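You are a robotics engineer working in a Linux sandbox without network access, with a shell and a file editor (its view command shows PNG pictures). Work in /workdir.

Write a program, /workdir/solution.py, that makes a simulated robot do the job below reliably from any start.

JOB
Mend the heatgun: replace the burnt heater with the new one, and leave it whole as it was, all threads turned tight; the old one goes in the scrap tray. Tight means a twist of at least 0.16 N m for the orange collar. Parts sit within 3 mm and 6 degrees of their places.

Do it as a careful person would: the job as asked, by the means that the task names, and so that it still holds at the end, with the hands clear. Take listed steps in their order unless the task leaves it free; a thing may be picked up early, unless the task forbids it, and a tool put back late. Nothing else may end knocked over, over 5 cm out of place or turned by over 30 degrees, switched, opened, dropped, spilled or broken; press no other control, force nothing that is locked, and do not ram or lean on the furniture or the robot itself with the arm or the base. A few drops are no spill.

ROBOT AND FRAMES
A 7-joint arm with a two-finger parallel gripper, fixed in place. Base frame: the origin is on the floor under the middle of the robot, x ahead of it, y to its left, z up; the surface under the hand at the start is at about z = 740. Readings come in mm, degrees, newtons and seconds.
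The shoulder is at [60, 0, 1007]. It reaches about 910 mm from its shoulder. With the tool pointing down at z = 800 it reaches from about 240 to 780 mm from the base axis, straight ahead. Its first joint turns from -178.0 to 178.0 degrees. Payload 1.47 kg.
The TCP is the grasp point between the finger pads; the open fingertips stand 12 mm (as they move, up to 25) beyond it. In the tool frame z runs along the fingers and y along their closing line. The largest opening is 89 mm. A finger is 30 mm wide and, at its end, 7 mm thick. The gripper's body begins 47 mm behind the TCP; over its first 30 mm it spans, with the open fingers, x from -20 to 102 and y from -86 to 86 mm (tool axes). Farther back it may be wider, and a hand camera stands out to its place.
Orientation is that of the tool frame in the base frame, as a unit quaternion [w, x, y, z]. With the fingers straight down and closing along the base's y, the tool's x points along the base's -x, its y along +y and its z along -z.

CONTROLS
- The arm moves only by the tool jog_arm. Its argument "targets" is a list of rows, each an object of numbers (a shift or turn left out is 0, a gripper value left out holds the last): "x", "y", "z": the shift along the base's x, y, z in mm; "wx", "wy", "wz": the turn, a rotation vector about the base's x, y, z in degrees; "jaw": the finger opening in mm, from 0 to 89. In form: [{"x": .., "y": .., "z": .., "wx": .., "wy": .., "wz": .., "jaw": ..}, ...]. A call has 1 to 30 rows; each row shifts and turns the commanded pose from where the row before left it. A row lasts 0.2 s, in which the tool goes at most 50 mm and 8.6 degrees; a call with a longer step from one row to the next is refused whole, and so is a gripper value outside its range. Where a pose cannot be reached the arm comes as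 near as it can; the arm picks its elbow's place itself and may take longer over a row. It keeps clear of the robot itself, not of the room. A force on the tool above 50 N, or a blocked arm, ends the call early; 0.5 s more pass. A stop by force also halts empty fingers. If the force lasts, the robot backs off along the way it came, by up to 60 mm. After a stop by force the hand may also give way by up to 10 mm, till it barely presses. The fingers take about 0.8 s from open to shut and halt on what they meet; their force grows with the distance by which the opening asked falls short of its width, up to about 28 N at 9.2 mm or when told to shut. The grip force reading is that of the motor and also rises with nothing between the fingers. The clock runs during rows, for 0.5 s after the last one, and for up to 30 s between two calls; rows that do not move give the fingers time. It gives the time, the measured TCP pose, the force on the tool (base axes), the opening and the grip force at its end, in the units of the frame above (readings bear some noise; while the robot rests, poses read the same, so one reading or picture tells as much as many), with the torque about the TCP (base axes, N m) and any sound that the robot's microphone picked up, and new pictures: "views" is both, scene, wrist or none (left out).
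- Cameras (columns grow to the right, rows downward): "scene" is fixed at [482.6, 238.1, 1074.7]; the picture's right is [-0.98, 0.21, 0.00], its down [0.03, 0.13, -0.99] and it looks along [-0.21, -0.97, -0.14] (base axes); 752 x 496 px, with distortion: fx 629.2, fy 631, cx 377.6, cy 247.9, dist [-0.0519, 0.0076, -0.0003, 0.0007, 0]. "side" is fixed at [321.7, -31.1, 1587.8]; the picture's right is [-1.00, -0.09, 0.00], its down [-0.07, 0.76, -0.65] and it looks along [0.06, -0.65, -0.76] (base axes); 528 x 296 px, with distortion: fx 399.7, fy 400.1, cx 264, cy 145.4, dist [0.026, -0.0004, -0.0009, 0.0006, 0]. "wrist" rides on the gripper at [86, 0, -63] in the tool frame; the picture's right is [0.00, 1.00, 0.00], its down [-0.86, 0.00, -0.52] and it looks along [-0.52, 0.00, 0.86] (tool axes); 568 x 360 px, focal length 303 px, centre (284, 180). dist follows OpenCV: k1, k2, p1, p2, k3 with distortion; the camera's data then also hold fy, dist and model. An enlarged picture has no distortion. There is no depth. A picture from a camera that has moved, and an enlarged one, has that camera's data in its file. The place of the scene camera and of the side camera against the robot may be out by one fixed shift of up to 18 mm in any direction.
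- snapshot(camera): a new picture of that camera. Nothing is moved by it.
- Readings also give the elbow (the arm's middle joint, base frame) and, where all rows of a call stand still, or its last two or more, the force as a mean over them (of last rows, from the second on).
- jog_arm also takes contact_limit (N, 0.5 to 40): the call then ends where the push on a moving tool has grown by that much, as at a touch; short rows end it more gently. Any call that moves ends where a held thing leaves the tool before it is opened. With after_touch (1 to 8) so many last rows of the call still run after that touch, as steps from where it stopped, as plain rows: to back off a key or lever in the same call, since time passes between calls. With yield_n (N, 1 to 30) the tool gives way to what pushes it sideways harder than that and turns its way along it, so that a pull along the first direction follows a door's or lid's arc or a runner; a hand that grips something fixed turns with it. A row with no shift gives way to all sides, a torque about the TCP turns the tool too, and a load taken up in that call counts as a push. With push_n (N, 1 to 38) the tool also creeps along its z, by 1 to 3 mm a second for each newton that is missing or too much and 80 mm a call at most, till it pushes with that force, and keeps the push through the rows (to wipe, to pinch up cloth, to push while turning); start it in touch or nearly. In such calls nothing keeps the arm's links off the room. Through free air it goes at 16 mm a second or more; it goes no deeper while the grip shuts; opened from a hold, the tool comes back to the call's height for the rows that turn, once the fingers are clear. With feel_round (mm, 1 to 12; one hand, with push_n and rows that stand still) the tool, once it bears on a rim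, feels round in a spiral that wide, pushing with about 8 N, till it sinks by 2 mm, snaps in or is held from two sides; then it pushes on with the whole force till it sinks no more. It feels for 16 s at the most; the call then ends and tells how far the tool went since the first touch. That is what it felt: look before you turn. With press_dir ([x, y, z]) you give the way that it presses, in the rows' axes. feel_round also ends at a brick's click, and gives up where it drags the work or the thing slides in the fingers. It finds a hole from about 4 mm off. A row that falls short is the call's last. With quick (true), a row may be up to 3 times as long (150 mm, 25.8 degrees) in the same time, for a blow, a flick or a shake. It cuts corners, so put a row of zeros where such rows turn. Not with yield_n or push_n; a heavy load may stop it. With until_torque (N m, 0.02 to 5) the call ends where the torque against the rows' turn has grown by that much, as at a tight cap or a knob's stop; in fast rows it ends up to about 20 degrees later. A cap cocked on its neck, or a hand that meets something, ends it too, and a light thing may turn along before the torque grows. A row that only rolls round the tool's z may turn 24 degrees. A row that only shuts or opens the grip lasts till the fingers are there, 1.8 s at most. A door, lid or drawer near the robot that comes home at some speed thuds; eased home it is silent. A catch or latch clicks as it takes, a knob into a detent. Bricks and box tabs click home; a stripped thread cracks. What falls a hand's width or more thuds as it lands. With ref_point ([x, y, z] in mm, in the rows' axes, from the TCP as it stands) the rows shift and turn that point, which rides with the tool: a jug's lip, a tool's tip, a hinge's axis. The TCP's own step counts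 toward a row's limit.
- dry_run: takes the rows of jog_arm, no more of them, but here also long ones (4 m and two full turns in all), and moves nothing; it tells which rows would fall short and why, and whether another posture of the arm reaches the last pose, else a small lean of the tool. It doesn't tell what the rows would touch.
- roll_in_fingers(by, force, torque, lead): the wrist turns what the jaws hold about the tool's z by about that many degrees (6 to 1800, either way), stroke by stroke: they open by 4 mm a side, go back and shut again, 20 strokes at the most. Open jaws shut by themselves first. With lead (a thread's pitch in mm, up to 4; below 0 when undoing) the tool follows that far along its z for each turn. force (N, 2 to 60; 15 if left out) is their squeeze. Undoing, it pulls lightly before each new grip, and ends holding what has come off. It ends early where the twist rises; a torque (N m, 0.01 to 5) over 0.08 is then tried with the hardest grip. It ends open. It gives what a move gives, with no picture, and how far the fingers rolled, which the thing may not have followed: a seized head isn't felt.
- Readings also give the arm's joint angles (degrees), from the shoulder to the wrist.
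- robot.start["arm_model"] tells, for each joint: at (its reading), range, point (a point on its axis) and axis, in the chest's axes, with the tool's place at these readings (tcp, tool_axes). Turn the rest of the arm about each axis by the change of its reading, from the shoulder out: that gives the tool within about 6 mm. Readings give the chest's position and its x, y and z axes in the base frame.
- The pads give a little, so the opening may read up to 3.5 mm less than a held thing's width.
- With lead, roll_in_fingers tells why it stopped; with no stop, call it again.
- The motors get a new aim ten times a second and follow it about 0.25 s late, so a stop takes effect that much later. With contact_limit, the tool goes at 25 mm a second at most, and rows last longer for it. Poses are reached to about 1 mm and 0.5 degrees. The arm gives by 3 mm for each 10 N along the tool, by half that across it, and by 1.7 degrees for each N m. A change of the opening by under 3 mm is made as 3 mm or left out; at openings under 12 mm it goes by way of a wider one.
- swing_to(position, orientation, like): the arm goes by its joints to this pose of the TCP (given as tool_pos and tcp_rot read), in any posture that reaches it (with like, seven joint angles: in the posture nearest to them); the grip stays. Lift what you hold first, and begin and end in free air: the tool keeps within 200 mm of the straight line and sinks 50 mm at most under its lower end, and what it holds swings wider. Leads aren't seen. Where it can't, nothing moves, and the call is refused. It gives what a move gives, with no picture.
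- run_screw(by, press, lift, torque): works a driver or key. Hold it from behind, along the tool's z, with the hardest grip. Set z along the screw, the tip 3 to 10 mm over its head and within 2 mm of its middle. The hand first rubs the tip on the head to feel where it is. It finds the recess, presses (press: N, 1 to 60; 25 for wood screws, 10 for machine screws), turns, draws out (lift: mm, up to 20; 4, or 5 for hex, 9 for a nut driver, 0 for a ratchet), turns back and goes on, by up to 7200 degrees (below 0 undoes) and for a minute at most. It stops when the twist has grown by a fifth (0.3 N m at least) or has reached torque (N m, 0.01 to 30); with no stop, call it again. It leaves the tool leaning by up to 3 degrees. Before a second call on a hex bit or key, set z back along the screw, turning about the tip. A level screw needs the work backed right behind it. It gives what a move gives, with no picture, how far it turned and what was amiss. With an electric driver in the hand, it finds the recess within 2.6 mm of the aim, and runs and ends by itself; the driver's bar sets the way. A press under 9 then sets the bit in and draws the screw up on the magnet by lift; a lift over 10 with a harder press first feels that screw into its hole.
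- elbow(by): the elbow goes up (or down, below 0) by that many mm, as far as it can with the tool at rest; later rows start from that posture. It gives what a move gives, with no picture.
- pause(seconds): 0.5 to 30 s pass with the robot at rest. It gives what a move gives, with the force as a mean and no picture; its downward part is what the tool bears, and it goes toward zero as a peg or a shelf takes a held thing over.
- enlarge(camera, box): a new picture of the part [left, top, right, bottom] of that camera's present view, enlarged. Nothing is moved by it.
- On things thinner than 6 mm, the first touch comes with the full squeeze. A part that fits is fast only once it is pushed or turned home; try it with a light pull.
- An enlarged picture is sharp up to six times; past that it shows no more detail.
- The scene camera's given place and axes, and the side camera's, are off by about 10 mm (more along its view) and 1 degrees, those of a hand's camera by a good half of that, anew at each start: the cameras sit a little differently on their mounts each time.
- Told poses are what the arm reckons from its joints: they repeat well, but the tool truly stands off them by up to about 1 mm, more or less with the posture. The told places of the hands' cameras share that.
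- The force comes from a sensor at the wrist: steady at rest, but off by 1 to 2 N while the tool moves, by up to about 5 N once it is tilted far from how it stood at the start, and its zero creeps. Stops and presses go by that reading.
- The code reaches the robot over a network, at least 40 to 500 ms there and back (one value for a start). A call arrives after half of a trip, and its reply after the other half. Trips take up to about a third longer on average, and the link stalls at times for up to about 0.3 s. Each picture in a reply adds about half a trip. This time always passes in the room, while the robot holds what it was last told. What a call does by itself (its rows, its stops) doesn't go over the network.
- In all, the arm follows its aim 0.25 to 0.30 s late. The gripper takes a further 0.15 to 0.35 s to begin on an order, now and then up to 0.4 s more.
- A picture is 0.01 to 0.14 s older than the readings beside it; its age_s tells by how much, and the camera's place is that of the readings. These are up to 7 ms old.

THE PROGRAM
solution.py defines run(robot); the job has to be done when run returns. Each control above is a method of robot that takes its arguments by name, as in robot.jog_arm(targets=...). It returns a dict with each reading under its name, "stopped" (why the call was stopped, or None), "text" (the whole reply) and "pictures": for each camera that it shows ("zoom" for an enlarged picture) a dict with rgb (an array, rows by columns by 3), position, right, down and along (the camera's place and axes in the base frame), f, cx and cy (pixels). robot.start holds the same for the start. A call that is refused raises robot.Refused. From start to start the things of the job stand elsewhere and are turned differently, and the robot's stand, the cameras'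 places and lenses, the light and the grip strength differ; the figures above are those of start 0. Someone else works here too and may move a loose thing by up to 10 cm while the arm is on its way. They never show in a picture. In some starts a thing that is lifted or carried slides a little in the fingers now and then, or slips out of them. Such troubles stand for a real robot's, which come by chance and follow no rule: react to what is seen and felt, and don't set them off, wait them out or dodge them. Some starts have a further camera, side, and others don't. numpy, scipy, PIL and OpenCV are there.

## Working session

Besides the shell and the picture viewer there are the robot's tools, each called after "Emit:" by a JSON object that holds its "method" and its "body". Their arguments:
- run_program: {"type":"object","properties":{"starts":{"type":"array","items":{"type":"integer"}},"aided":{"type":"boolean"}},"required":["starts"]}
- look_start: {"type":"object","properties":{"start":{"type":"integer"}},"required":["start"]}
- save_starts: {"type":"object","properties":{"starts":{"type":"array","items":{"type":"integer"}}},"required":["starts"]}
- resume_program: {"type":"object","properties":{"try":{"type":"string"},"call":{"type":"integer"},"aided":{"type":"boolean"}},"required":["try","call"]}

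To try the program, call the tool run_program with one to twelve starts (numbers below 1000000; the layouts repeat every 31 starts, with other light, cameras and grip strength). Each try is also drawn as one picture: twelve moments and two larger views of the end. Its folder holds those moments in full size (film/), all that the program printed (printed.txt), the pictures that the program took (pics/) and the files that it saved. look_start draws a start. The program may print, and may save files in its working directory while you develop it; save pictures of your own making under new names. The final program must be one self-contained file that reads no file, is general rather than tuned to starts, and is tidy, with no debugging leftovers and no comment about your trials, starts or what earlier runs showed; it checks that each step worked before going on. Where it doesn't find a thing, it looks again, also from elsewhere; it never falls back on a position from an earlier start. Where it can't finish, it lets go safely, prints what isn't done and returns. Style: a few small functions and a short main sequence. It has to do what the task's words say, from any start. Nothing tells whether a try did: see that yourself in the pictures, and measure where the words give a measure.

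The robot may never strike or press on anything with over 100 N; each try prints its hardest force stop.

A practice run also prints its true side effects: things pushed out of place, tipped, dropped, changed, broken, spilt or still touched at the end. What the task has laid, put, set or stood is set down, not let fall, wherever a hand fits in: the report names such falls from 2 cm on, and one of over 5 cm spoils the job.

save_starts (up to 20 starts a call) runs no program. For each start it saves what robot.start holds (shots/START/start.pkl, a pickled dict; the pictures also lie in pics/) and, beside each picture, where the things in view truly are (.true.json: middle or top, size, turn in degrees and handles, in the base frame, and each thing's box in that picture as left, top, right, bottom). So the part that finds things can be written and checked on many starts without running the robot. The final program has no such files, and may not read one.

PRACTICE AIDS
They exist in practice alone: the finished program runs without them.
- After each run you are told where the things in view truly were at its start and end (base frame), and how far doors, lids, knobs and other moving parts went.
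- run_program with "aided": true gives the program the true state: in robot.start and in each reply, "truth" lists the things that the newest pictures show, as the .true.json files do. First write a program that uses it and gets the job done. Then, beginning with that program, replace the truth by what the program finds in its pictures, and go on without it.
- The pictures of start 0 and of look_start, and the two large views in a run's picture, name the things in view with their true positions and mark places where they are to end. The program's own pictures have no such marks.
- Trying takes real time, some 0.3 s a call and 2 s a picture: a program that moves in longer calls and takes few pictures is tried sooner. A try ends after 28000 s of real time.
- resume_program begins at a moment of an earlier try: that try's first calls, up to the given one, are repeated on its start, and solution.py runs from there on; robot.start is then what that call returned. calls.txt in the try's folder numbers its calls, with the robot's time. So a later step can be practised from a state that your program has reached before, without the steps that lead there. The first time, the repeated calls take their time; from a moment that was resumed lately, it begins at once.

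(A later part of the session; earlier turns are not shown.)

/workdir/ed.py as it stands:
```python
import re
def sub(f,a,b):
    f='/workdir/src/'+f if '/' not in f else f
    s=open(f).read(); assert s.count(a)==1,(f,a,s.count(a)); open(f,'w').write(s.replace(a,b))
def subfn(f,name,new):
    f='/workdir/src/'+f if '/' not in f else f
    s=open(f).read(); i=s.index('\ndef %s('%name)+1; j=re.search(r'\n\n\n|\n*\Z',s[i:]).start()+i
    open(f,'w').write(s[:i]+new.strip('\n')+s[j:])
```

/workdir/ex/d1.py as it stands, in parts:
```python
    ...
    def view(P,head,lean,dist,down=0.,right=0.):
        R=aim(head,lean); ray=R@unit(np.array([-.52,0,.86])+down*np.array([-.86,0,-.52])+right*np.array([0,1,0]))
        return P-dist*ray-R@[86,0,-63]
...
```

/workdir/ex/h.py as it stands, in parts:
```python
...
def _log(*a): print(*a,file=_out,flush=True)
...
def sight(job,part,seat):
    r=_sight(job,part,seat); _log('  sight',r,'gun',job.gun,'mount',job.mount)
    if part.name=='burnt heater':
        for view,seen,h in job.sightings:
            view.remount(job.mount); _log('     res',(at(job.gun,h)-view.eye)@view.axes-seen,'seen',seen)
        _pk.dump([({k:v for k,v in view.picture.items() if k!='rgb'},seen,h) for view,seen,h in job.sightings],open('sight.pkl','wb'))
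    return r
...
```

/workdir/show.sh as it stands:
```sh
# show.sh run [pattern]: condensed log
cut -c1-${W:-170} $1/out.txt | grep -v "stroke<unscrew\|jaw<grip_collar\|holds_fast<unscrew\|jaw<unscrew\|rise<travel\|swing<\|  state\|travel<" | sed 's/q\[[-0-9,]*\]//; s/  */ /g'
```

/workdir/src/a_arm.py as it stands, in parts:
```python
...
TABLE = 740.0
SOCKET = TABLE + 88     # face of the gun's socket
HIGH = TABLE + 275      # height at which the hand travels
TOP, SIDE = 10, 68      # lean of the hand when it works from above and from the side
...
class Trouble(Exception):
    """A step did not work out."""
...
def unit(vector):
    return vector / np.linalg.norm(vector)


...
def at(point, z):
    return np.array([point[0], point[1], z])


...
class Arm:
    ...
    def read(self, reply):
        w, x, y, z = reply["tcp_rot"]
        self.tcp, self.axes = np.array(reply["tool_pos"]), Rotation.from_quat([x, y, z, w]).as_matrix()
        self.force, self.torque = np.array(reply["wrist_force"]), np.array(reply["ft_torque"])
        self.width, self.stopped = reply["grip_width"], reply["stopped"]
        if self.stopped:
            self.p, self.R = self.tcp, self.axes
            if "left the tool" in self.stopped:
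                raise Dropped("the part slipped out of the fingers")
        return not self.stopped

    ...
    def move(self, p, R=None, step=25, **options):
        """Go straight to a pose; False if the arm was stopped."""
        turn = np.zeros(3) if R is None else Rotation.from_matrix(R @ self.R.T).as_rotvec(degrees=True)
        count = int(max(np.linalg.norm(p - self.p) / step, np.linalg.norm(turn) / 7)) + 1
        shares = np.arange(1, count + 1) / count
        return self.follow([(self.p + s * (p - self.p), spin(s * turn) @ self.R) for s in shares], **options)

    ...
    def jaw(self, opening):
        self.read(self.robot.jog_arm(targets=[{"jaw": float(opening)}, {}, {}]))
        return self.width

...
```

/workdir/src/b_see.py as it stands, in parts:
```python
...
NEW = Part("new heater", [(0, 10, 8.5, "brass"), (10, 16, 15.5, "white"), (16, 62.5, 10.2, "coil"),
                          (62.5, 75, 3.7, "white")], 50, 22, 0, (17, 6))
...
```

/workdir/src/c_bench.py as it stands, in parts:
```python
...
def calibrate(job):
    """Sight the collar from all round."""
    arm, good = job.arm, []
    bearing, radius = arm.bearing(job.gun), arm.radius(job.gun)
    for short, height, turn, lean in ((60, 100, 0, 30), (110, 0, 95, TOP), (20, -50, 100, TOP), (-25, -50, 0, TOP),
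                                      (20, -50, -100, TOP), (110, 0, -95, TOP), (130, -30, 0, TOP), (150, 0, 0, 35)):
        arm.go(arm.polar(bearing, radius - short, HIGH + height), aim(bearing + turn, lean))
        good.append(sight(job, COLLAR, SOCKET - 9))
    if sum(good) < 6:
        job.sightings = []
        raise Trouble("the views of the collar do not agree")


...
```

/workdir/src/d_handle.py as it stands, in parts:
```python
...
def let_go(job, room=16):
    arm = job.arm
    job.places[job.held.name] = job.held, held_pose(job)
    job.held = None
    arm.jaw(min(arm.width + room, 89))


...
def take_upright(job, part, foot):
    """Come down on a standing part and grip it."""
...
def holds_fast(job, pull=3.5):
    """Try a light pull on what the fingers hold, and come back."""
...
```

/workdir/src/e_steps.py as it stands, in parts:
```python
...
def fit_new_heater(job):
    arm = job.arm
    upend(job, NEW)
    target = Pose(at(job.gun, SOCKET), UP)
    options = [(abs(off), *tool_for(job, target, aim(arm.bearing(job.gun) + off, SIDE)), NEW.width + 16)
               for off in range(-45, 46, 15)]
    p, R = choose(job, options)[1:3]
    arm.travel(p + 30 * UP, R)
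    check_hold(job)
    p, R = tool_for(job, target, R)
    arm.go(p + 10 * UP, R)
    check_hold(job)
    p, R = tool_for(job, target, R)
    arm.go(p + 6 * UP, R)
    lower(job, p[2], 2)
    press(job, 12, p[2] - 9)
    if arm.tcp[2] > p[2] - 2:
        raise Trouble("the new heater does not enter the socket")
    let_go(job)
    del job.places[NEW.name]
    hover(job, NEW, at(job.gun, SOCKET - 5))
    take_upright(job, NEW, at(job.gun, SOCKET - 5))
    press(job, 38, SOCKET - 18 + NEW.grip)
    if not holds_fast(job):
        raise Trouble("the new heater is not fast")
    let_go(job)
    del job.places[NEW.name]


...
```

```bash
cd /workdir; sh show.sh runs/016_start6 | grep -v "calibrate<\|jaw<hover\|jaw<let_go" | sed -n '1,400p' | cut -c1-150 | awk 'NR<=60 || NR>=75' | head -230
```

```text
STEP find the gun call 0 t 0
 #1 1s find_gun<find_the_work p[-162.6 332.3 1149.4] F[ 0.3 0. -0.5] Tz0.00 w88.8 
 #2 4s find_gun<find_the_work p[ -17.4 443. 1150.1] F[-0.3 -0.3 -0.4] Tz-0.01 w88.8 
 fit001 #5 find_gun collar s0.54 foot[ 89.9 617.2 819. ] moved[0.4 0.4 0. ] turn0.0 ERR [ -0.1 -10.8 -0.5] tilt 0.0/0
 fit002 #7 sight collar s0.71 foot[ 89.7 619.9 810.3] moved[-0.2 2.8 -8.7] turn0.0 ERR [-0.3 -8.1 -9.2] tilt 0.0/0
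 sight True gun [ 89.7 620.1 828. ] mount [-0. 0.1 -8.3 0. -0. -0. ]
 fit003 #9 sight collar s0.59 foot[ 97.8 629.9 821.1] moved[8.1 9.8 2.1] turn0.0 ERR [7.8 1.9 1.6] tilt 0.0/0
 sight True gun [ 89.9 629. 828. ] mount [-0.9 -6.3 -8.6 0.4 0.1 -0. ]
 fit004 #11 sight collar s0.57 foot[ 89.2 628.2 817.2] moved[-0.7 -0.8 -1.8] turn0.0 ERR [-0.8 0.2 -2.3] tilt 0.0/0
 sight True gun [ 89.1 628.8 828. ] mount [ 1.2 -4.4 -9.2 0.6 -0.3 -0.7]
 fit005 #13 sight collar s0.56 foot[ 90.5 628.5 819.6] moved[ 1.3 -0.2 0.6] turn0.0 ERR [0.5 0.5 0.1] tilt 0.0/0
 sight True gun [ 89.5 628.1 828. ] mount [-1.2 -4.6 -8.4 0.5 0.1 -0.7]
 fit006 #15 sight collar s0.56 foot[ 89.4 628.6 817.5] moved[-0.1 0.5 -1.5] turn0.0 ERR [-0.6 0.6 -2. ] tilt 0.0/0
 sight True gun [ 89.7 628.2 828. ] mount [-1. -4.3 -8.4 0.6 0.1 -0.6]
 fit007 #17 sight collar s0.59 foot[ 90.3 628.9 817.9] moved[ 0.6 0.8 -1.1] turn0.0 ERR [ 0.3 0.9 -1.6] tilt 0.0/0
 sight True gun [ 89.7 628.1 828. ] mount [-1.2 -4.2 -8.2 0.5 0.2 -0.8]
 fit008 #19 sight collar s0.40 foot[ 92.2 635.1 777.7] moved[ 2.5 6.9 -41.3] turn0.0 ERR [ 2.2 7.1 -41.8] tilt 0.0/0
 sight True gun [ 89.6 628.3 828. ] mount [-2. -3.7 -8.4 0.7 0.3 -1. ]
 fit009 #21 sight collar s0.58 foot[ 89.3 628.3 818.8] moved[-0.3 0. -0.2] turn0.0 ERR [-0.7 0.3 -0.7] tilt 0.0/0
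 sight True gun [ 89.6 628.3 828. ] mount [-2. -3.6 -8.4 0.7 0.3 -1. ]
 fit010 #28 resting_pose new heater s0.44 foot[353.4 680.5 757. ] moved[-0.9 -1. 0. ] turn1.7 ERR [0.2 2.3 0.1] tilt 96.0/96
 gun [ 89.6 628.3 828. ] mount [-2. -3.6 -8.4 0.7 0.3 -1. ] handle 2 tray [255.4 477. ]
STEP unscrew the collar call 28 t 35.3
 #31 42s jaw<reach_collar p[ 86. 540. 894.2] F[ 0.9 -0.8 0.6] Tz0.13 w74.0 
 #32 47s reach_collar<unscrew_collar p[ 89.4 621.7 841.4] F[ 0.7 -1.1 0.6] Tz0.11 w74.0 
 #104 187s jaw<leave_collar p[ 94.9 622.8 842.7] F[ 0. -2. 1.] Tz-0.18 w74.4 
 #105 189s stroke<leave_collar p[ 89.3 621.5 841.4] F[ 1. -1.2 0.8] Tz0.15 w74.4 
 #106 191s leave_collar<unscrew_collar p[ 85.7 540.4 894.1] F[ 1. -0.9 0.6] Tz0.14 w74.4 
STEP take the barrel off call 106 t 191.1
 #112 201s take_upright<take_from_gun p[ 89.3 628.3 963.8] F[ 0.1 -1. 0.1] Tz0.00 w56.4 
 #113 205s take_upright<take_from_gun p[ 89.5 628.5 892.9] F[ 0. -0.9 -0.2] Tz0.00 w56.4 
 #114 207s jaw<close_on p[ 89.5 628.5 893.2] F[ 0.1 -0.8 -0.2] Tz0.00 w37.6 
 #115 211s take_off<run p[ 89.8 628.4 978.6] F[ 0. -0.7 -1.3] Tz0.00 w37.6 
 fit011 #120 check_hold barrel with the collar s0.57 foot[-86.9 538.3 767.5] moved[ 0.5 -1.2 -2.7] turn0.3 ERR [ 1.1 -1.1 -2.5] tilt 0.4/0
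 #121 219s carry_over<take_off p[-88.3 541.5 838.4] F[ 0. -1. -0.7] Tz-0.02 w37.6 
 #122 220s lower<take_off p[-88.6 540.5 818.1] F[-0.2 -0.5 -0.7] Tz-0.01 w37.6 
 #123 223s lower<take_off p[-88.5 541.3 805. ] F[-0.4 -0.6 0.7] Tz-0.01 w37.6 STOP stopped in row 8: the force on the tool changed by as much a
STEP take the sleeve and the spacer off call 124 t 224.7
 fit012 #130 sight sleeve with the spacer s0.58 foot[ 90.2 626.7 833.4] moved[ 0.5 -1.6 -0.6] turn0.0 ERR [ 0.2 -1.3 -0.6] tilt 0.0/0
 sight True gun [ 89.7 628.1 828. ] mount [-2.4 -4.6 -8.3 0.5 0.4 -0.9]
 #131 235s take_upright<take_from_gun p[ 89.5 627.5 930. ] F[-0.1 -0.6 0.1] Tz0.00 w48.8 
 #132 238s take_upright<take_from_gun p[ 90. 627.7 885. ] F[ 0. -0.4 0. ] Tz0.00 w48.8 
 #133 240s jaw<close_on p[ 89.9 627.7 885.2] F[-0.1 -0.5 0.2] Tz0.00 w30.8 
 fit013 #134 sight sleeve with the spacer s0.44 foot[ 89.7 626.8 834.2] moved[-0. -1.3 0.2] turn0.0 ERR [-0.3 -1.2 0.2] tilt 0.0/0
 sight True gun [ 89.7 628. 828. ] mount [-2.4 -5.2 -8.1 0.3 0.4 -0.9]
 #135 244s take_off<run p[ 89.8 627.2 964. ] F[ 0.2 -0.7 -0.2] Tz0.00 w30.8 
 fit014 #140 check_hold sleeve with the spacer s0.44 foot[ 13.3 503.6 769. ] moved[-0.1 -0.9 -0.3] turn0.6 ERR [ 0.2 -0.6 -1. ] tilt 0.5/0
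 #141 251s carry_over<take_off p[ 12.7 506.1 821.5] F[-0.2 -0.8 0.1] Tz0.00 w30.8 
 #142 253s lower<take_off p[ 13.3 506. 801.5] F[ 0.1 -0.9 -0.3] Tz0.00 w30.8 
 #143 255s lower<take_off p[ 13.2 507. 791.2] F[-0.2 -1.2 0.3] Tz-0.01 w30.8 STOP stopped in row 8: the force on the tool changed by as much a 
STEP put the burnt heater in the scrap tray call 144 t 256.6
 fit015 #150 sight burnt heater s0.64 foot[ 89.8 627.1 814.5] moved[ 0.1 -0.8 -3.5] turn0.0 ERR [-0.2 -0.9 -4. ] tilt 0.0/0
 sight True gun [ 89.7 628.1 828. ] mount [-2.5 -4.9 -8.3 0.4 0.4 -0.9]
 res [-0.1 -0.3 -0.4] seen [ -1. -27.4 393.1]
 res [-0.8 0.4 -0.1] seen [121. -9. 285.8]
 res [ 0.2 0.3 -1.7] seen [ 30.5 3.3 237.7]
 res [ 0.2 -0.1 -0.2] seen [ -1. 12.2 239.4]
 res [ 0.6 -0.1 -1.7] seen [-30.9 3.4 238.4]
 res [ 1. 0.1 -1.6] seen [-120.7 -10.3 286.6]
 res [ -1.6 21.2 -36.4] seen [ 3.9 -161.3 240.4]
 res [ 0.2 0.3 -1.4] seen [ 30.5 3.3 237.7]
 res [ 0.1 -0.2 0.1] seen [ -1. 12.2 239.4]
 res [ 0.6 -0.1 -1.4] seen [-30.9 3.4 238.4]
 res [ 1. 0.1 -1.3] seen [-120.7 -10.3 286.6]
 res [ -1.6 21.1 -36.1] seen [ 3.9 -161.3 240.4]
 res [ 0.2 0.1 -0.5] seen [ 1. -100.1 305.3]
 res [-0.3 -0.7 -0.9] seen [ 0.6 23.4 168.8]
 res [-0.1 -1.2 -0. ] seen [ 0. 40. 126.4]
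 res [-0.2 0.1 -3.2] seen [ 0.8 20.1 177.6]
 res [ 0.3 -1.5 -5.6] seen [ -0.5 44.5 124.7]
 #158 276s scrap_old_heater<run p[ 90.2 628.7 868. ] F[ 1.1 1.8 -3.5] Tz0.01 w22.0 
 #159 277s scrap_old_heater<run p[ 90.2 628.7 868. ] F[ 0.2 2.3 -5.9] Tz-0.02 w22.0 
 #160 277s scrap_old_heater<run p[ 90.2 628.8 868. ] F[ 0.6 0.7 -10.3] Tz-0.01 w22.0 
 #161 278s scrap_old_heater<run p[ 90.1 629.1 868.1] F[ 0.1 -1.7 -16.5] Tz-0.02 w22.0 
 #162 279s scrap_old_heater<run p[ 90.2 628.9 870.3] F[ -0.6 -1.5 -15.8] Tz0.00 w22.0 
 #163 280s scrap_old_heater<run p[ 90.2 629.3 876. ] F[ -1.9 -10.6 -3.2] Tz-0.01 w22.0 HEARD pop 
 #164 281s scrap_old_heater<run p[ 89.1 627.9 882.5] F[ 0.1 -0.6 -0.3] Tz0.00 w22.0 
 fit017 #169 check_hold burnt heater s0.54 foot[ 245.7 453. 1001.8] moved[-0.7 -1.6 1. ] turn4.4 ERR [0.1 1.3 1. ] tilt 6.1/10
 choose 44 ('6.0', array([261.2, 472.7, 780.8]), 'head 30 lean 64', (36,))
 #172 292s lay<scrap_old_heater p[261.1 472.8 802.4] F[ 0. -1.6 0.3] Tz-0.02 w22.0 
 #173 293s lower<lay p[260.7 472.9 790.9] F[ 0.5 -1.6 0.8] Tz0.04 w22.0 
 #174 296s lower<lay p[261.1 473.1 780.3] F[ 0.7 -1.3 1.2] Tz0.03 w22.0 STOP stopped in row 8: the force on the tool changed by as much 
STEP fit the new heater call 175 t 297.4
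 fit018 #180 resting_pose new heater s0.12 foot[ 13.2 509.3 757. ] moved[-6.2 -0.8 0. ] turn7.2 ERR [-337.1 -171. 0.1] tilt 96.0/96
 fit019 #181 resting_pose new heater s0.10 foot[254.8 505.1 757. ] moved[-0.2 2.2 0. ] turn0.1 ERR [ -75.2 -181.2 0.1] tilt 96.0/96
 fit020 #182 resting_pose new heater s0.46 foot[352.9 679.3 757. ] moved[-0.5 -0.2 0. ] turn1.7 ERR [-0.2 1. 0.1] tilt 96.0/96
 choose 2 None
 choose 384 ('0.3', array([326.4, 645.7, 767.5]), 'head -16 lean 0', (40, False, (0.0, 180, 0, 0)))
 #185 311s jaw<take_lying p[326.3 645.7 837.7] F[ 0. -0.7 -0.5] Tz0.00 w88.8 
 fit021 #186 take_lying new heater s0.47 foot[352.7 678.8 757. ] moved[-0.2 -0.5 0. ] turn0.5 ERR [-0.6 0.7 0.1] tilt 96.0/96
 #187 313s take_lying<upend p[326.5 645.7 837.7] F[-0.1 -0.7 -0.4] Tz-0.01 w39.6 
 #188 317s take_lying<upend p[325.8 645.6 767.4] F[ 0.3 -1. -0.3] Tz0.00 w39.6 
 #189 318s jaw<close_on p[325.9 645.8 767.7] F[ 0.1 -0.8 0.2] Tz0.00 w22.0 
 choose 13 ('1.0', array([ 89.6, 437.6, 767.5]), 'head 150 lean 0', (36.0,))
 #194 330s lay<upend p[ 89.9 437.5 789.8] F[ 0.2 -1. -0.7] Tz0.00 w21.6 
 #195 331s lower<lay p[ 89.5 437.7 777.9] F[ 0.2 -1.1 -0.3] Tz-0.01 w21.6 
 #196 334s lower<lay p[ 89.6 437.5 767.4] F[ 0. -1.8 0.7] Tz0.00 w21.6 STOP stopped in row 8: the force on the tool changed by as much a 
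 fit022 #202 resting_pose new heater s0.46 foot[ 62.9 402.7 757. ] moved[0.2 0.8 0. ] turn4.0 ERR [-1.2 -0.4 0.1] tilt 96.0/96
 choose 2 ('0.5', array([ 89.2, 441.5, 771.6]), 'head -30 lean -28', (40, False, (0, 0, -28, 0)))
 #205 350s jaw<take_lying p[ 99.2 455.3 839.7] F[-0.3 -1.1 0.2] Tz-0.02 w88.8 
 fit023 #206 take_lying new heater s0.29 foot[ 63.7 402. 757. ] moved[ 0.7 -0.7 0. ] turn0.1 ERR [-0.5 -1. 0.1] tilt 96.0/96
 #207 352s take_lying<upend p[ 99.2 455.3 839.7] F[-0.5 -1.2 0.2] Tz-0.02 w39.6 
 #208 356s take_lying<upend p[ 89.6 441.4 771.2] F[-0.7 -1. 0.3] Tz0.00 w39.6 
 #209 358s jaw<close_on p[ 89.6 441.4 771.4] F[-0.7 -1. 0.4] Tz-0.01 w21.6 
 choose 7 ('0.0', array([ 88.8, 608.9, 873.4]), 'head 0 lean 68', (38,))
 fit024 #214 check_hold new heater s0.37 foot[ 89.4 627. 855.8] moved[ 0. -0.7 -2.1] turn0.7 ERR [ 0.5 0.6 -2.7] tilt 0.9/0
 #215 368s fit_new_heater<run p[ 88.5 609.3 885.3] F[ 0.7 -1.4 0.6] Tz0.11 w21.6 
 fit025 #216 check_hold new heater s0.37 foot[ 89.7 628.2 837.3] moved[ 0.2 -0.1 -0.7] turn0.5 ERR [ 0.7 0.7 -3.2] tilt 0.6/1
 #217 370s fit_new_heater<run p[ 89.1 609.5 882.2] F[ 1. -1.2 0.6] Tz0.14 w21.6 
 #218 372s lower<fit_new_heater p[ 89.5 608.6 871.6] F[ 1.3 -2.4 1.6] Tz0.08 w21.6 STOP stopped in row 6: the force on the tool changed by as
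 #219 373s press<fit_new_heater p[ 89.3 608.6 871.4] F[ 2.5 -3.3 2.5] Tz0.07 w21.6 
 #220 374s press<fit_new_heater p[ 88.9 608.4 870.5] F[ 1.4 -3. 5.1] Tz0.08 w21.6 
 #221 374s press<fit_new_heater p[ 88.9 608.3 870. ] F[ 1.6 -3.6 6.6] Tz0.10 w21.6 
 #222 375s press<fit_new_heater p[ 89.4 608.2 869.3] F[ 1.5 -4.7 9. ] Tz0.08 w21.6 
 #223 376s press<fit_new_heater p[ 89.4 607.9 868.9] F[ 0.8 -3.6 10.3] Tz0.05 w21.6 
 #224 377s press<fit_new_heater p[ 89. 607.8 867.7] F[ 1.7 -3.1 11.3] Tz0.05 w21.6 
 #225 378s press<fit_new_heater p[ 89. 607.6 867.4] F[ 1.7 -4.3 14.4] Tz0.04 w21.6 
 #226 379s press<fit_new_heater p[ 89.2 608.2 867.7] F[2.6 0.6 1. ] Tz0.07 w21.6 
 #233 391s take_upright<fit_new_heater p[ 89.6 628.5 933.1] F[-0.1 -0.7 0. ] Tz0.00 w39.6 
 #234 394s take_upright<fit_new_heater p[ 90. 628. 872.8] F[-0.2 -1.3 0.4] Tz-0.01 w39.6 
 #235 396s jaw<close_on p[ 90. 628.1 873.2] F[-0.2 -1.2 0.8] Tz-0.02 w21.6 
 #236 396s press<fit_new_heater p[ 90. 628.1 873.2] F[-0.4 -2.6 3.6] Tz-0.03 w21.6 
 #237 397s press<fit_new_heater p[ 90. 628.1 873.2] F[-0.4 -4.1 6.4] Tz-0.02 w21.6 
 #238 398s press<fit_new_heater p[ 90. 627.9 873.1] F[ 0.1 -2.8 7.8] Tz-0.01 w21.6 
 #239 399s press<fit_new_heater p[ 90. 627.9 873.1] F[ 0.3 -4.2 10.5] Tz0.00 w21.6 
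 #240 400s press<fit_new_heater p[ 90. 627.7 873.1] F[-0.1 -3.9 12.3] Tz0.01 w21.6 
 #241 401s press<fit_new_heater p[ 90. 627.5 873. ] F[-0.6 -3.5 14.3] Tz0.00 w21.6 
 #242 401s press<fit_new_heater p[ 90. 627.6 872.6] F[ 0. -4.2 16.7] Tz-0.01 w21.6 
 #243 402s press<fit_new_heater p[ 90. 627.4 872.6] F[ 0.3 -2.7 17.1] Tz0.01 w21.6 
 #244 403s press<fit_new_heater p[ 90. 627.4 872.3] F[ 0.2 -3.8 19.4] Tz0.01 w21.6 
 #245 404s press<fit_new_heater p[ 89.9 627. 871.9] F[-0.1 -3.4 21.4] Tz0.02 w21.6 
 #246 405s press<fit_new_heater p[ 90. 626.8 871.5] F[-0.6 -3.5 23.5] Tz0.01 w21.6 
 #247 406s press<fit_new_heater p[ 89.8 626.9 871.3] F[-0.8 -4.1 24.7] Tz0.01 w21.6 
 #248 406s press<fit_new_heater p[ 89.8 627.1 868.1] F[-0.3 0.9 22.3] Tz0.00 w21.6 HEARD snap 
 #249 407s press<fit_new_heater p[ 89.8 627.2 868.1] F[-0.4 -1.1 25.3] Tz0.00 w21.6 
 #250 408s press<fit_new_heater p[ 89.8 627.4 867.9] F[-0.5 -2.4 27.9] Tz0.00 w21.6 
 #251 409s press<fit_new_heater p[ 90.2 627.9 867.3] F[-0.5 -2.7 28.7] Tz0.01 w21.6 
 #252 410s press<fit_new_heater p[ 90.2 628. 867. ] F[-0.1 -3.1 31.1] Tz-0.08 w21.6 
 #253 411s press<fit_new_heater p[ 90.2 628. 867. ] F[-0.5 -2.3 33.3] Tz-0.04 w21.6 
 #254 412s press<fit_new_heater p[ 90.2 628. 867. ] F[-0.4 -4.1 36.2] Tz-0.03 w21.6 
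 #255 412s press<fit_new_heater p[ 90.3 627.6 866.8] F[ 0. -2.8 37.6] Tz0.01 w21.6 
 #256 414s press<fit_new_heater p[ 90.3 627.8 862.1] F[-0.1 -0.9 0. ] Tz-0.04 w21.6 STOP stopped in row 1: the force on the tool passed its limi
 #257 414s press<fit_new_heater p[ 90.3 627.8 862.1] F[-0.2 -2.9 3.1] Tz-0.03 w21.6 
 #258 415s press<fit_new_heater p[ 90.3 627.8 862.1] F[-0.1 -4.7 5.8] Tz-0.01 w21.6 
 #259 416s press<fit_new_heater p[ 90.3 627.8 862.1] F[-0.6 -3.6 7.8] Tz-0.03 w21.6 
 #260 417s press<fit_new_heater p[ 90.3 627.7 862.1] F[ 0.4 -4.4 10.2] Tz0.01 w21.6 
 #261 418s press<fit_new_heater p[ 90.3 627.7 862.1] F[ 0.1 -3.8 12.1] Tz0.01 w21.6 
 #262 418s press<fit_new_heater p[ 90.3 627.6 862.1] F[-0.3 -3.5 14. ] Tz0.00 w21.6 
 #263 419s press<fit_new_heater p[ 90.3 627.5 862.1] F[-0.8 -3.3 15.9] Tz-0.02 w21.6 
 #264 420s press<fit_new_heater p[ 90.3 627.5 862.1] F[ 0.2 -4. 18.4] Tz0.00 w21.6 
 #265 421s press<fit_new_heater p[ 90.3 627.4 862.1] F[-0.2 -3.7 20.5] Tz0.03 w21.6 
 #266 422s press<fit_new_heater p[ 90.3 627.7 862.1] F[ 0.2 -1.3 0.6] Tz0.01 w21.6 
 #267 424s holds_fast<fit_new_heater p[ 90.3 627.8 862.1] F[0.3 0.5 0. ] Tz0.02 w21.6 
 #268 425s holds_fast<fit_new_heater p[ 90.3 627.8 862.1] F[ 0.1 -2.8 0. ] Tz0.03 w21.6 
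STEP put the sleeve and the spacer back call 269 t 426.4
 fit026 #274 resting_pose sleeve with the spacer s0.51 foot[ 12.2 504.8 740. ] moved[0. 0.2 0. ] turn0.0 ERR [-0.8 -0.2 0. ] tilt 0.0/0
 fit027 #278 take_from_bench sleeve with the spacer s0.52 foot[ 12.5 504.9 740. ] moved[0.4 0. 0. ] turn0.0 ERR [-0.5 -0.1 0. ] tilt 0.0/0
 #279 438s take_upright<take_from_bench p[ 12.8 505.2 836.1] F[-0.1 -1.1 0.3] Tz0.00 w48.4 
 #280 440s take_upright<take_from_bench p[ 12.7 505.4 790.8] F[-0.6 -1.1 0. ] Tz-0.02 w48.4 
 #281 441s settle<take_upright p[ 13.1 504.4 791.2] F[-0.4 -1. 0.2] Tz-0.01 w48.4 
 #282 442s settle<take_upright p[ 11.8 505.1 791. ] F[-0.2 -0.8 -0.1] Tz0.00 w48.4 
 #283 443s settle<take_upright p[ 12.6 505.5 791.1] F[ 0. -0.9 -0.2] Tz0.00 w48.4 
 #284 445s jaw<close_on p[ 13.3 504.7 790.9] F[ 0. -1.2 -0.1] Tz0.00 w30.8 
 fit028 #289 check_hold sleeve with the spacer s0.42 foot[ 89.8 628.2 915.2] moved[-0.1 0.1 -0.5] turn0.6 ERR [-0.3 -1. 0.2] tilt 0.6/0
 #290 453s carry_over<put_on p[ 90. 628. 966.2] F[-0.1 -0.7 0. ] Tz0.00 w30.8 
 #291 457s lower<feel_down p[ 89.7 628.6 895.2] F[ 0. -0.8 -0.5] Tz0.01 w30.8 
 #292 458s lower<feel_down p[ 90.1 628.2 890.6] F[ 0.3 -1.4 -0.2] Tz0.01 w30.8 STOP stopped in row 5: the force on the tool changed by as much a 
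 #293 459s feel_down<put_on p[ 90. 628.6 894.3] F[ 0.1 -0.9 -0.4] Tz0.01 w30.8 
 #294 460s settle<feel_down p[ 90. 628.5 893.9] F[-0.1 -0.7 -0.5] Tz0.00 w30.8 
 #295 461s settle<feel_down p[ 89.9 628.7 893.9] F[ 0.7 -3.2 -1.1] Tz0.00 w30.8 
 #296 462s settle<feel_down p[ 90.1 629.3 894. ] F[ 0.1 -5.4 0. ] Tz0.00 w30.8 
 #297 463s lower<feel_down p[ 90. 629.5 890.5] F[ 0.8 -4.9 1. ] Tz0.01 w30.8 STOP stopped in row 5: the force on the tool changed by as much a 
 #298 464s feel_down<put_on p[ 89.8 629.5 892.3] F[ 0.6 -3.5 -1.6] Tz0.01 w30.8 
 #299 465s settle<feel_down p[ 89.7 629.5 893.5] F[ 0.1 -2. -0.4] Tz0.00 w30.8 
 #300 466s settle<feel_down p[ 89.5 627.1 892.6] F[ 0.1 -1. -0.1] Tz0.01 w30.8 
 #301 468s lower<feel_down p[ 89.8 626.7 885.6] F[ 0. -0.2 0.8] Tz0.00 w30.8 STOP stopped in row 7: the force on the tool changed by as much a 
STEP put the barrel back call 302 t 469.2
 fit029 #307 resting_pose barrel with the collar s0.19 foot[267.7 514.1 740. ] moved[0.3 5.5 0. ] turn0.0 ERR [355.7 -26.9 0. ] tilt 0.0/0
 fit030 #308 resting_pose barrel with the collar s0.63 foot[-88.2 540.5 740. ] moved[0.9 0.7 0. ] turn0.0 ERR [-0.2 -0.5 0. ] tilt 0.0/0
 fit031 #312 take_from_bench barrel with the collar s0.52 foot[-88.5 540.9 740. ] moved[-0.3 0.4 0. ] turn0.0 ERR [-0.5 -0.1 0. ] tilt 0.0/0
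 #313 481s take_upright<take_from_bench p[-88.3 541.6 875.2] F[ 0. -1.4 0.2] Tz0.00 w56.0 
 #314 484s take_upright<take_from_bench p[-88.2 541. 805.6] F[-0.4 -1.4 0.1] Tz-0.02 w56.0 
 #315 485s settle<take_upright p[-88.6 540.7 804.4] F[-0.1 -1.3 0.2] Tz-0.01 w56.0 
 #316 486s settle<take_upright p[-88.2 540.9 805.5] F[ 0.1 -1.2 0.3] Tz0.00 w56.0 
 #317 487s settle<take_upright p[-88.2 540.8 805.3] F[ 0. -1.2 0.2] Tz0.00 w56.0 
 #318 489s jaw<close_on p[-88.2 541. 805.2] F[-0.1 -1.1 0.4] Tz-0.01 w37.6 
 fit032 #323 check_hold barrel with the collar s0.56 foot[ 90. 628.3 912.6] moved[-0.1 0.1 -2.5] turn0.3 ERR [-0. 0. -2.4] tilt 0.3/0
 #324 497s carry_over<put_on p[ 90.2 628.4 983.6] F[ 0.3 -1.1 -0.9] Tz0.02 w37.6 
 #325 501s lower<feel_down p[ 90.2 628.9 906.2] F[-0.3 -0.7 -0.8] Tz0.00 w37.6 
 #326 503s lower<feel_down p[ 90.4 629.4 893.4] F[ 0.2 -0.5 0.2] Tz0.02 w37.6 STOP stopped in row 8: the force on the tool changed by as much
STEP tighten the collar call 327 t 504.9
 #332 514s jaw<reach_collar p[ 85.8 539.6 894.4] F[ 0.5 -1.4 0.5] Tz0.08 w74.0 
 #333 519s reach_collar<tighten_collar p[ 89.4 620.9 841.9] F[ 0.5 -1.4 0.6] Tz0.09 w74.0 
 #334 520s stroke<tighten_collar p[ 94.6 623. 841.5] F[-0.6 -2.2 1.5] Tz-0.27 w73.6 
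 #336 525s stroke<tighten_collar p[ 85.2 623.6 841.3] F[2.9 1.2 2.5] Tz0.16 w56.8 
 #337 527s jaw<tighten_collar p[ 84.1 623.2 840.5] F[ 1.7 0. -0.1] Tz0.16 w74.4 
 #338 530s stroke<tighten_collar p[ 94.1 622.7 841.7] F[-0.3 -2. 1.4] Tz-0.21 w74.4 
 #340 536s stroke<tighten_collar p[ 85.1 623.5 841. ] F[ 1.9 -0.4 2.5] Tz0.14 w56.8 
 #341 537s jaw<tighten_collar p[ 83.9 623.2 840.2] F[ 1.5 0.2 -0.2] Tz0.12 w74.4 
 #342 540s stroke<tighten_collar p[ 94.5 622.8 841.6] F[-0.2 -2.4 1. ] Tz-0.24 w74.4 
 #344 546s stroke<tighten_collar p[ 84.9 623.5 841. ] F[1.5 1.1 2.3] Tz0.11 w56.8 
 #345 547s jaw<tighten_collar p[ 84.2 623. 840.3] F[ 1.6 0. -0.7] Tz0.16 w74.4 
 #346 550s stroke<tighten_collar p[ 94.8 623.1 840.8] F[-0.7 -2.3 1.4] Tz-0.29 w74.4 
 #348 556s stroke<tighten_collar p[ 84.9 623.5 841.4] F[2. 0.4 2.3] Tz0.12 w56.8 
 #349 557s jaw<tighten_collar p[ 84.4 623.5 840. ] F[ 1.2 0.1 -0.4] Tz0.11 w74.4 
 #350 560s stroke<tighten_collar p[ 94.3 622.8 841.4] F[-0.9 -2.3 1.1] Tz-0.30 w74.4 
 #352 566s stroke<tighten_collar p[ 85.1 623.5 841.1] F[2.9 1.2 2. ] Tz0.09 w56.8 
 #353 568s jaw<tighten_collar p[ 84.2 623.1 840.1] F[ 1.5 0.1 -0.3] Tz0.13 w74.4 
 #354 570s stroke<tighten_collar p[ 94.6 622.6 841.7] F[-0.7 -2.2 1.9] Tz-0.27 w74.4 
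 #356 575s stroke<tighten_collar p[ 85. 623.4 840.9] F[ 2. -0.3 2.2] Tz0.11 w56.8 
 #357 577s jaw<tighten_collar p[ 84.4 623.2 840.4] F[ 1.4 0.2 -0.6] Tz0.12 w74.4 
 #358 580s stroke<tighten_collar p[ 95.3 622.7 841.4] F[-0.5 -2.1 1.2] Tz-0.25 w74.4 
 #360 586s stroke<tighten_collar p[ 84.7 623.3 841. ] F[2.2 0.9 2.6] Tz0.13 w56.8 
 #361 587s jaw<tighten_collar p[ 84.9 623.5 840.3] F[1.8 0.5 0.1] Tz0.13 w74.4 
 #362 590s stroke<tighten_collar p[ 94.5 622.7 842. ] F[-0.5 -1.9 1.5] Tz-0.21 w74.4 
 #364 595s stroke<tighten_collar p[ 84.9 623.5 841.2] F[2. 2. 2.2] Tz0.12 w56.8 
 #365 597s jaw<tighten_collar p[ 84.3 623.3 840.3] F[ 1.4 0.5 -0.8] Tz0.09 w74.4 
 #366 600s stroke<tighten_collar p[ 94.6 622.8 841.2] F[-0.5 -1.9 1.4] Tz-0.21 w74.4 
 #368 605s stroke<tighten_collar p[ 85. 623.5 841.1] F[3.3 3.8 2.4] Tz0.14 w56.8 
 #369 607s jaw<tighten_collar p[ 85.1 623.5 841.1] F[ 1.8 0.4 -0.8] Tz0.14 w74.4 
 #370 610s stroke<tighten_collar p[ 95.3 622.4 841.2] F[-0.1 -2.3 1.7] Tz-0.21 w74.4 
 #372 615s stroke<tighten_collar p[ 85. 623.2 841.7] F[ 2.6 -1.2 4.1] Tz0.12 w56.8 
 #373 617s jaw<tighten_collar p[ 85. 623.2 841.7] F[ 1.8 0.2 -0.5] Tz0.16 w74.4 
 #374 621s stroke<tighten_collar p[ 95.1 623. 841.6] F[-0.2 -1.9 1.1] Tz-0.19 w74.4 
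 #376 626s stroke<tighten_collar p[ 85.1 623.6 841.1] F[3.6 2.1 3.2] Tz0.13 w56.8 
 #377 628s jaw<tighten_collar p[ 85.2 623.6 841.1] F[ 1.9 0.4 -0.7] Tz0.15 w74.4 
 #378 631s stroke<tighten_collar p[ 95.4 622.1 841.2] F[-0.2 -2.1 1.1] Tz-0.20 w74.4 
 #380 636s stroke<tighten_collar p[ 85.2 623.8 841.1] F[4.1 1.1 3.2] Tz0.37 w56.8 
 #381 638s jaw<tighten_collar p[ 84.1 623.5 840.2] F[ 1.3 0.3 -0.3] Tz0.10 w74.4 
 #383 641s stroke<twist p[ 84.3 623.2 840.3] F[ 1.9 -0.7 -2.4] Tz0.31 w56.8 
```

View /workdir/runs/016_start6/film.png

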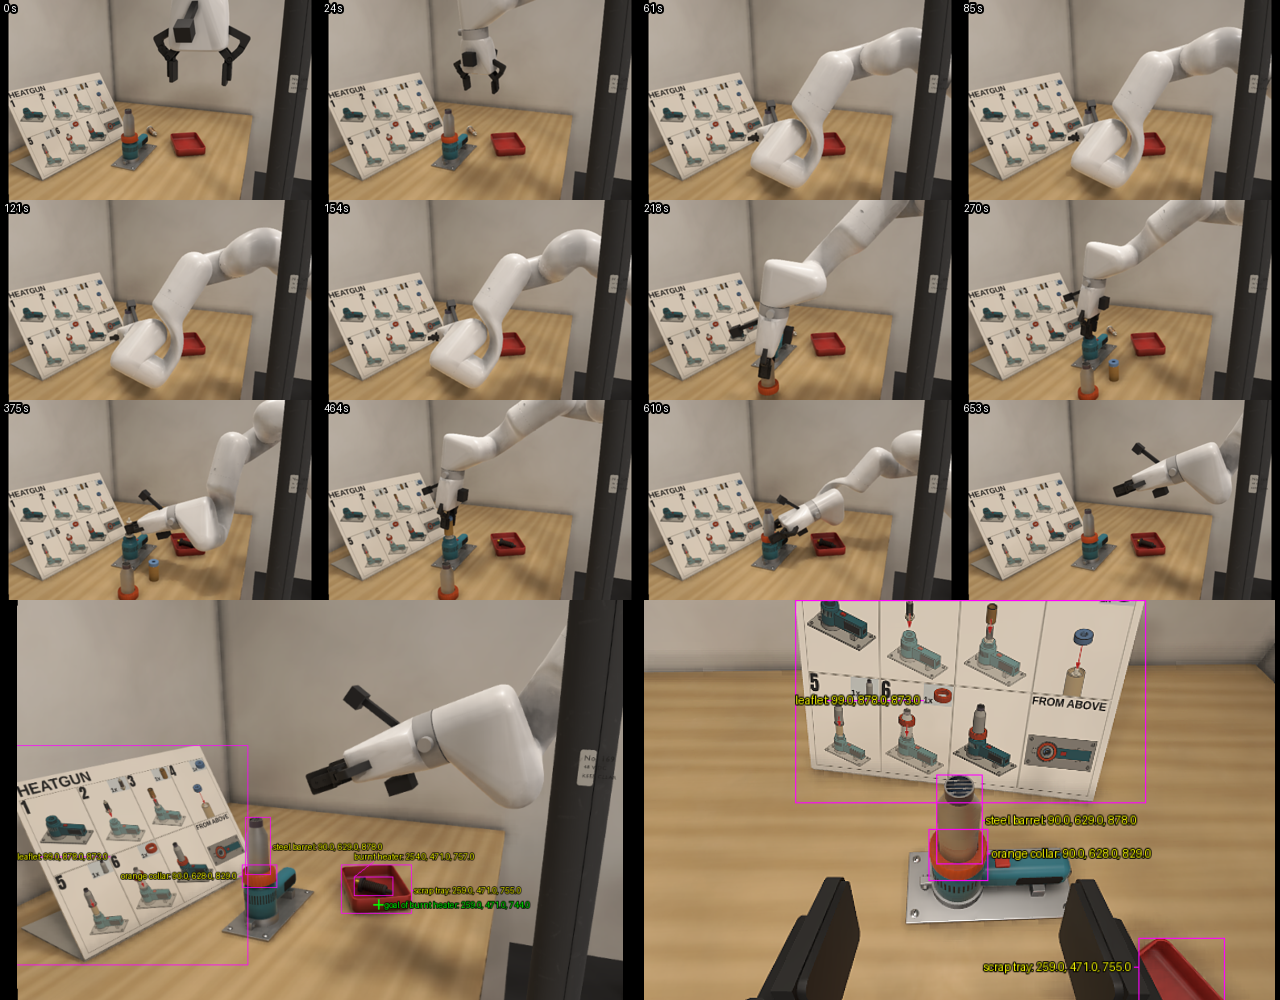

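```bash
cd /workdir && tail -12 runs/016_start6/out.txt | cut -c1-420; python3 - <<'E'
import sys; sys.path.insert(0,'/workdir')
from ed import *
sub('c_bench.py','(130, -30, 0, TOP)','(90, -30, 0, TOP)')
sub('a_arm.py','''        self.width, self.stopped = reply["grip_width"], reply["stopped"]''','''        self.width, self.stopped, self.heard = reply["grip_width"], reply["stopped"], reply.get("heard")''')
subfn('d_handle.py','press','''
def press(job, force):
    """Push down, giving way sideways, till the push is that hard or something snaps home."""
    arm = job.arm
    rest, bottom = arm.force, arm.tcp[2] - 12
    for _ in range(30):
        push = arm.force - rest
        if push[2] > force or arm.tcp[2] < bottom or not arm.move(arm.p + at(0.3 * push, -2)):
            break
        if "snap" in str(arm.heard):
            break
    arm.move(arm.tcp, step=4)
''')
sub('e_steps.py','press(job, 12, p[2] - 9)','press(job, 12)')
sub('e_steps.py','''    take_upright(job, NEW, at(job.gun, SOCKET - 5))
    press(job, 38, SOCKET - 18 + NEW.grip)
    if not holds_fast(job):
        raise Trouble("the new heater is not fast")
    let_go(job)
    del job.places[NEW.name]
''','''    take_upright(job, NEW, at(job.gun, SOCKET - 2))
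    arm.jaw(NEW.width + 4)
    arm.move(at(arm.p, FLANGE - 3), step=2, contact_limit=3)
    arm.jaw(0)
    press(job, 42)
    if arm.tcp[2] > FLANGE + 2 or not holds_fast(job):
        raise Trouble("the new heater is not fast")
    let_go(job)
    del job.places[NEW.name]
''')
sub('a_arm.py','''HIGH = TABLE''','''FLANGE = SOCKET + 34    # height of the TCP when the fingertips bear on a seated heater's flange
HIGH = TABLE''')
sub('/workdir/ex/h.py',"    if part.name=='burnt heater':","    if part.name=='burnt heater' and job.held:")
sub('/workdir/ex/h.py',"_log('     res',(at(job.gun,h)-view.eye)@view.axes-seen,'seen',seen)","e=(at(job.gun,h)-view.eye)@view.axes-seen; u=unit(seen); _log('     res %.2f %.2f %.2f'%(*(e-u*(e@u))[:2],e@u),'seen',seen)")
E
sh mk.sh ex/h.py
```

```text
   #382 640s jaw<grip_collar p[ 84.3 623.2 840.3] F[ 1.2  0.4 -0.5] Tz0.07 w56.8 q[89,63,32,89,66,-79,-42]   
   #383 641s stroke<twist p[ 84.3 623.2 840.3] F[ 1.9 -0.7 -2.4] Tz0.31 w56.8 q[89,63,32,89,66,-79,-42]   
   #384 641s stroke<twist p[ 84.2 623.3 840.3] F[ 1.7 -1.4 -6.3] Tz0.37 w56.8 q[89,64,32,87,67,-80,-43]   
   #385 642s stroke<twist p[ 84.1 623.5 840.3] F[ 2.  -1.8 -6.9] Tz0.31 w56.8 q[90,65,32,85,68,-81,-44]   
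   #386 643s stroke<twist p[ 84.  623.6 840.3] F[ 2.3 -2.  -8.2] Tz0.39 w56.8 q[90,65,32,83,69,-81,-44]   
   #387 646s jaw<leave_collar p[ 84.  623.5 840.2] F[ 1.6  0.4 -0.8] Tz0.10 w74.4 q[90,65,32,83,69,-81,-44]   
   #388 648s stroke<leave_collar p[ 88.9 620.6 841.8] F[ 0.5 -1.1  0.6] Tz0.10 w74.4 q[63,46,29,129,6,-60,-23]   
   #389 650s leave_collar<tighten_collar p[ 85.9 540.1 894.7] F[ 0.6 -1.1  0.8] Tz0.10 w74.4 q[57,29,33,149,6,-63,-18]   
  fit033 #390 collar_height collar s0.60 foot[ 89.7 628.1 818.1] moved[-0.   0.  -3.9] turn0.0 ERR [-0.3  0.1 -1.4] tilt 0.0/0
  state 390 {'steel barrel': ([90.0, 629.0, 878.0], 0), 'heater': ([90.0, 628.0, 856.0], 0), 'orange collar': ([90.0, 628.0, 829.0], 0), 'blue spacer': ([89.0, 628.0, 890.0], 0), 'scrap tray': ([259.0, 471.0, 755.0], 0), 'burnt heater': ([254.0, 471.0, 757.0], 96), 'brown sleeve': ([89.0, 627.0, 859.0], 0)}
   #391 651s rise<run p[ 83.9 500.6 951.7] F[ 0.3 -0.9  0.4] Tz0.05 w74.4 q[51,10,38,159,4,-55,-7]   
   #392 653s rise<run p[  83.5  491.3 1015. ] F[ 0.7 -0.8  0.8] Tz0.12 w74.4 q[49,-11,34,161,-10,-40,12]   
```

Emit:
{"method": "run_program", "body": {"starts": [0,1,2,3,4,5], "aided": true}}

```text
start 0: the program ran to its end; ended at 454 s after 258 calls; force stops 0; side effects: none; picture: runs/017_start0/film.png
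truly, at the start (base frame, mm): steel barrel middle [380.0, -508.0, 878.0], turned -135.0 degrees; heater middle [323.0, -722.0, 753.0], turned -21.0 degrees; orange collar middle [380.0, -508.0, 829.0], turned -135.0 degrees
truly, at the end (base frame, mm): brown sleeve middle [527.0, -457.0, 765.0], turned -122.0 degrees; blue spacer middle [527.0, -457.0, 795.0], turned -122.0 degrees; steel barrel middle [492.0, -357.0, 790.0], turned -117.0 degrees; heater middle [295.0, -372.0, 753.0], turned 21.0 degrees; orange collar middle [492.0, -357.0, 749.0], turned -117.0 degrees; burnt heater middle [116.0, -664.0, 757.0], turned -160.0 degrees; scrap tray middle [120.0, -673.0, 755.0], turned 126.0 degrees
Stopped: the new heater could not be turned upright. Not done: fit the new heater, put the sleeve and the spacer back, put the barrel back, tighten the collar.

start 1: the program ran to its end; ended at 296 s after 170 calls; force stops 0; side effects: gun burnt is still touched; picture: runs/017_start1/film.png
truly, at the start (base frame, mm): steel barrel middle [380.0, -578.0, 878.0], turned -135.0 degrees; heater middle [260.0, -794.0, 753.0], turned 26.0 degrees; orange collar middle [380.0, -578.0, 829.0], turned -135.0 degrees; gun scrap top [168.0, -625.0, 744.0], turned -144.0 degrees
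truly, at the end (base frame, mm): brown sleeve middle [509.0, -487.0, 765.0], turned -121.0 degrees; blue spacer middle [508.0, -487.0, 795.0], turned -122.0 degrees; steel barrel middle [472.0, -384.0, 790.0], turned -113.0 degrees; heater middle [260.0, -794.0, 753.0], turned 26.0 degrees; orange collar middle [471.0, -384.0, 749.0], turned -34.0 degrees; burnt heater middle [378.0, -575.0, 858.0], turned -137.0 degrees; gun scrap top [168.0, -625.0, 744.0], turned -144.0 degrees; leaflet middle [601.0, -681.0, 873.0], turned -152.0 degrees; scrap tray middle [168.0, -625.0, 755.0], turned -144.0 degrees
Stopped: the arm did not get where it was sent. Not done: put the burnt heater in the scrap tray, fit the new heater, put the sleeve and the spacer back, put the barrel back, tighten the collar.

start 2: the program ran to its end; ended at 702 s after 350 calls; force stops 1, the hardest at 50 N; side effects: none; picture: runs/017_start2/film.png
truly, at the start (base frame, mm): steel barrel middle [40.0, 628.0, 878.0], turned 0.0 degrees; heater middle [254.0, 727.0, 753.0], turned -79.0 degrees; orange collar middle [40.0, 628.0, 829.0], turned 0.0 degrees; gun scrap top [218.0, 506.0, 744.0], turned -35.0 degrees
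truly, at the end (base frame, mm): brown sleeve middle [91.0, 440.0, 756.0], turned 94.0 degrees; steel barrel middle [40.0, 628.0, 878.0], turned 1.0 degrees; heater middle [40.0, 628.0, 856.0], turned -90.0 degrees; orange collar middle [40.0, 628.0, 829.0], turned 86.0 degrees; burnt heater middle [212.0, 501.0, 757.0], turned -36.0 degrees; gun scrap top [218.0, 507.0, 744.0], turned -35.0 degrees; scrap tray middle [218.0, 507.0, 755.0], turned -35.0 degrees
The collar is tight: 1.01 N m.
The heatgun is mended.

start 3: the program ran to its end; ended at 705 s after 408 calls; force stops 1, the hardest at 50 N; side effects: none; picture: runs/017_start3/film.png
truly, at the start (base frame, mm): steel barrel middle [508.0, 451.0, 878.0], turned -45.0 degrees; heater middle [819.0, 288.0, 753.0], turned 75.0 degrees; orange collar middle [508.0, 451.0, 829.0], turned -45.0 degrees; gun scrap top [613.0, 227.0, 744.0], turned -82.0 degrees
truly, at the end (base frame, mm): steel barrel middle [508.0, 451.0, 878.0], turned -46.0 degrees; heater middle [507.0, 450.0, 856.0], turned -156.0 degrees; orange collar middle [508.0, 451.0, 829.0], turned 50.0 degrees; burnt heater middle [602.0, 230.0, 757.0], turned -66.0 degrees; gun scrap top [614.0, 228.0, 744.0], turned -82.0 degrees; scrap tray middle [614.0, 228.0, 755.0], turned -82.0 degrees; leaflet middle [670.0, 612.0, 873.0], turned -48.0 degrees
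The collar is tight: 0.33 N m.
The heatgun is mended.

start 4: the program ran to its end; ended at 746 s after 383 calls; force stops 0; side effects: none; picture: runs/017_start4/film.png
truly, at the start (base frame, mm): steel barrel middle [678.0, -140.0, 878.0], turned -90.0 degrees; heater middle [769.0, -403.0, 753.0], turned 46.0 degrees; orange collar middle [678.0, -140.0, 829.0], turned -90.0 degrees; gun scrap top [553.0, -369.0, 744.0], turned -104.0 degrees
truly, at the end (base frame, mm): steel barrel middle [677.0, -140.0, 878.0], turned -91.0 degrees; heater middle [678.0, -140.0, 856.0], turned 145.0 degrees; orange collar middle [678.0, -140.0, 829.0], turned -69.0 degrees; burnt heater middle [543.0, -371.0, 757.0], turned -110.0 degrees; gun scrap top [554.0, -369.0, 744.0], turned -104.0 degrees; scrap tray middle [554.0, -369.0, 755.0], turned -104.0 degrees; leaflet middle [946.0, -43.0, 873.0], turned -107.0 degrees
The collar is tight: 0.82 N m.
The heatgun is mended.

start 5: the program ran to its end; ended at 685 s after 428 calls; force stops 0; side effects: none; picture: runs/017_start5/film.png
truly, at the start (base frame, mm): steel barrel middle [90.0, 628.0, 878.0], turned 0.0 degrees; heater middle [431.0, 753.0, 753.0], turned -154.0 degrees; orange collar middle [90.0, 628.0, 829.0], turned 0.0 degrees; gun scrap top [412.0, 619.0, 744.0], turned -5.0 degrees
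truly, at the end (base frame, mm): steel barrel middle [91.0, 628.0, 878.0], turned 1.0 degrees; heater middle [90.0, 629.0, 856.0], turned -72.0 degrees; orange collar middle [90.0, 628.0, 829.0], turned 3.0 degrees; burnt heater middle [408.0, 609.0, 757.0], turned -33.0 degrees; gun scrap top [412.0, 619.0, 744.0], turned -5.0 degrees; scrap tray middle [412.0, 619.0, 755.0], turned -5.0 degrees
The collar is tight: 0.40 N m.
The heatgun is mended.
```

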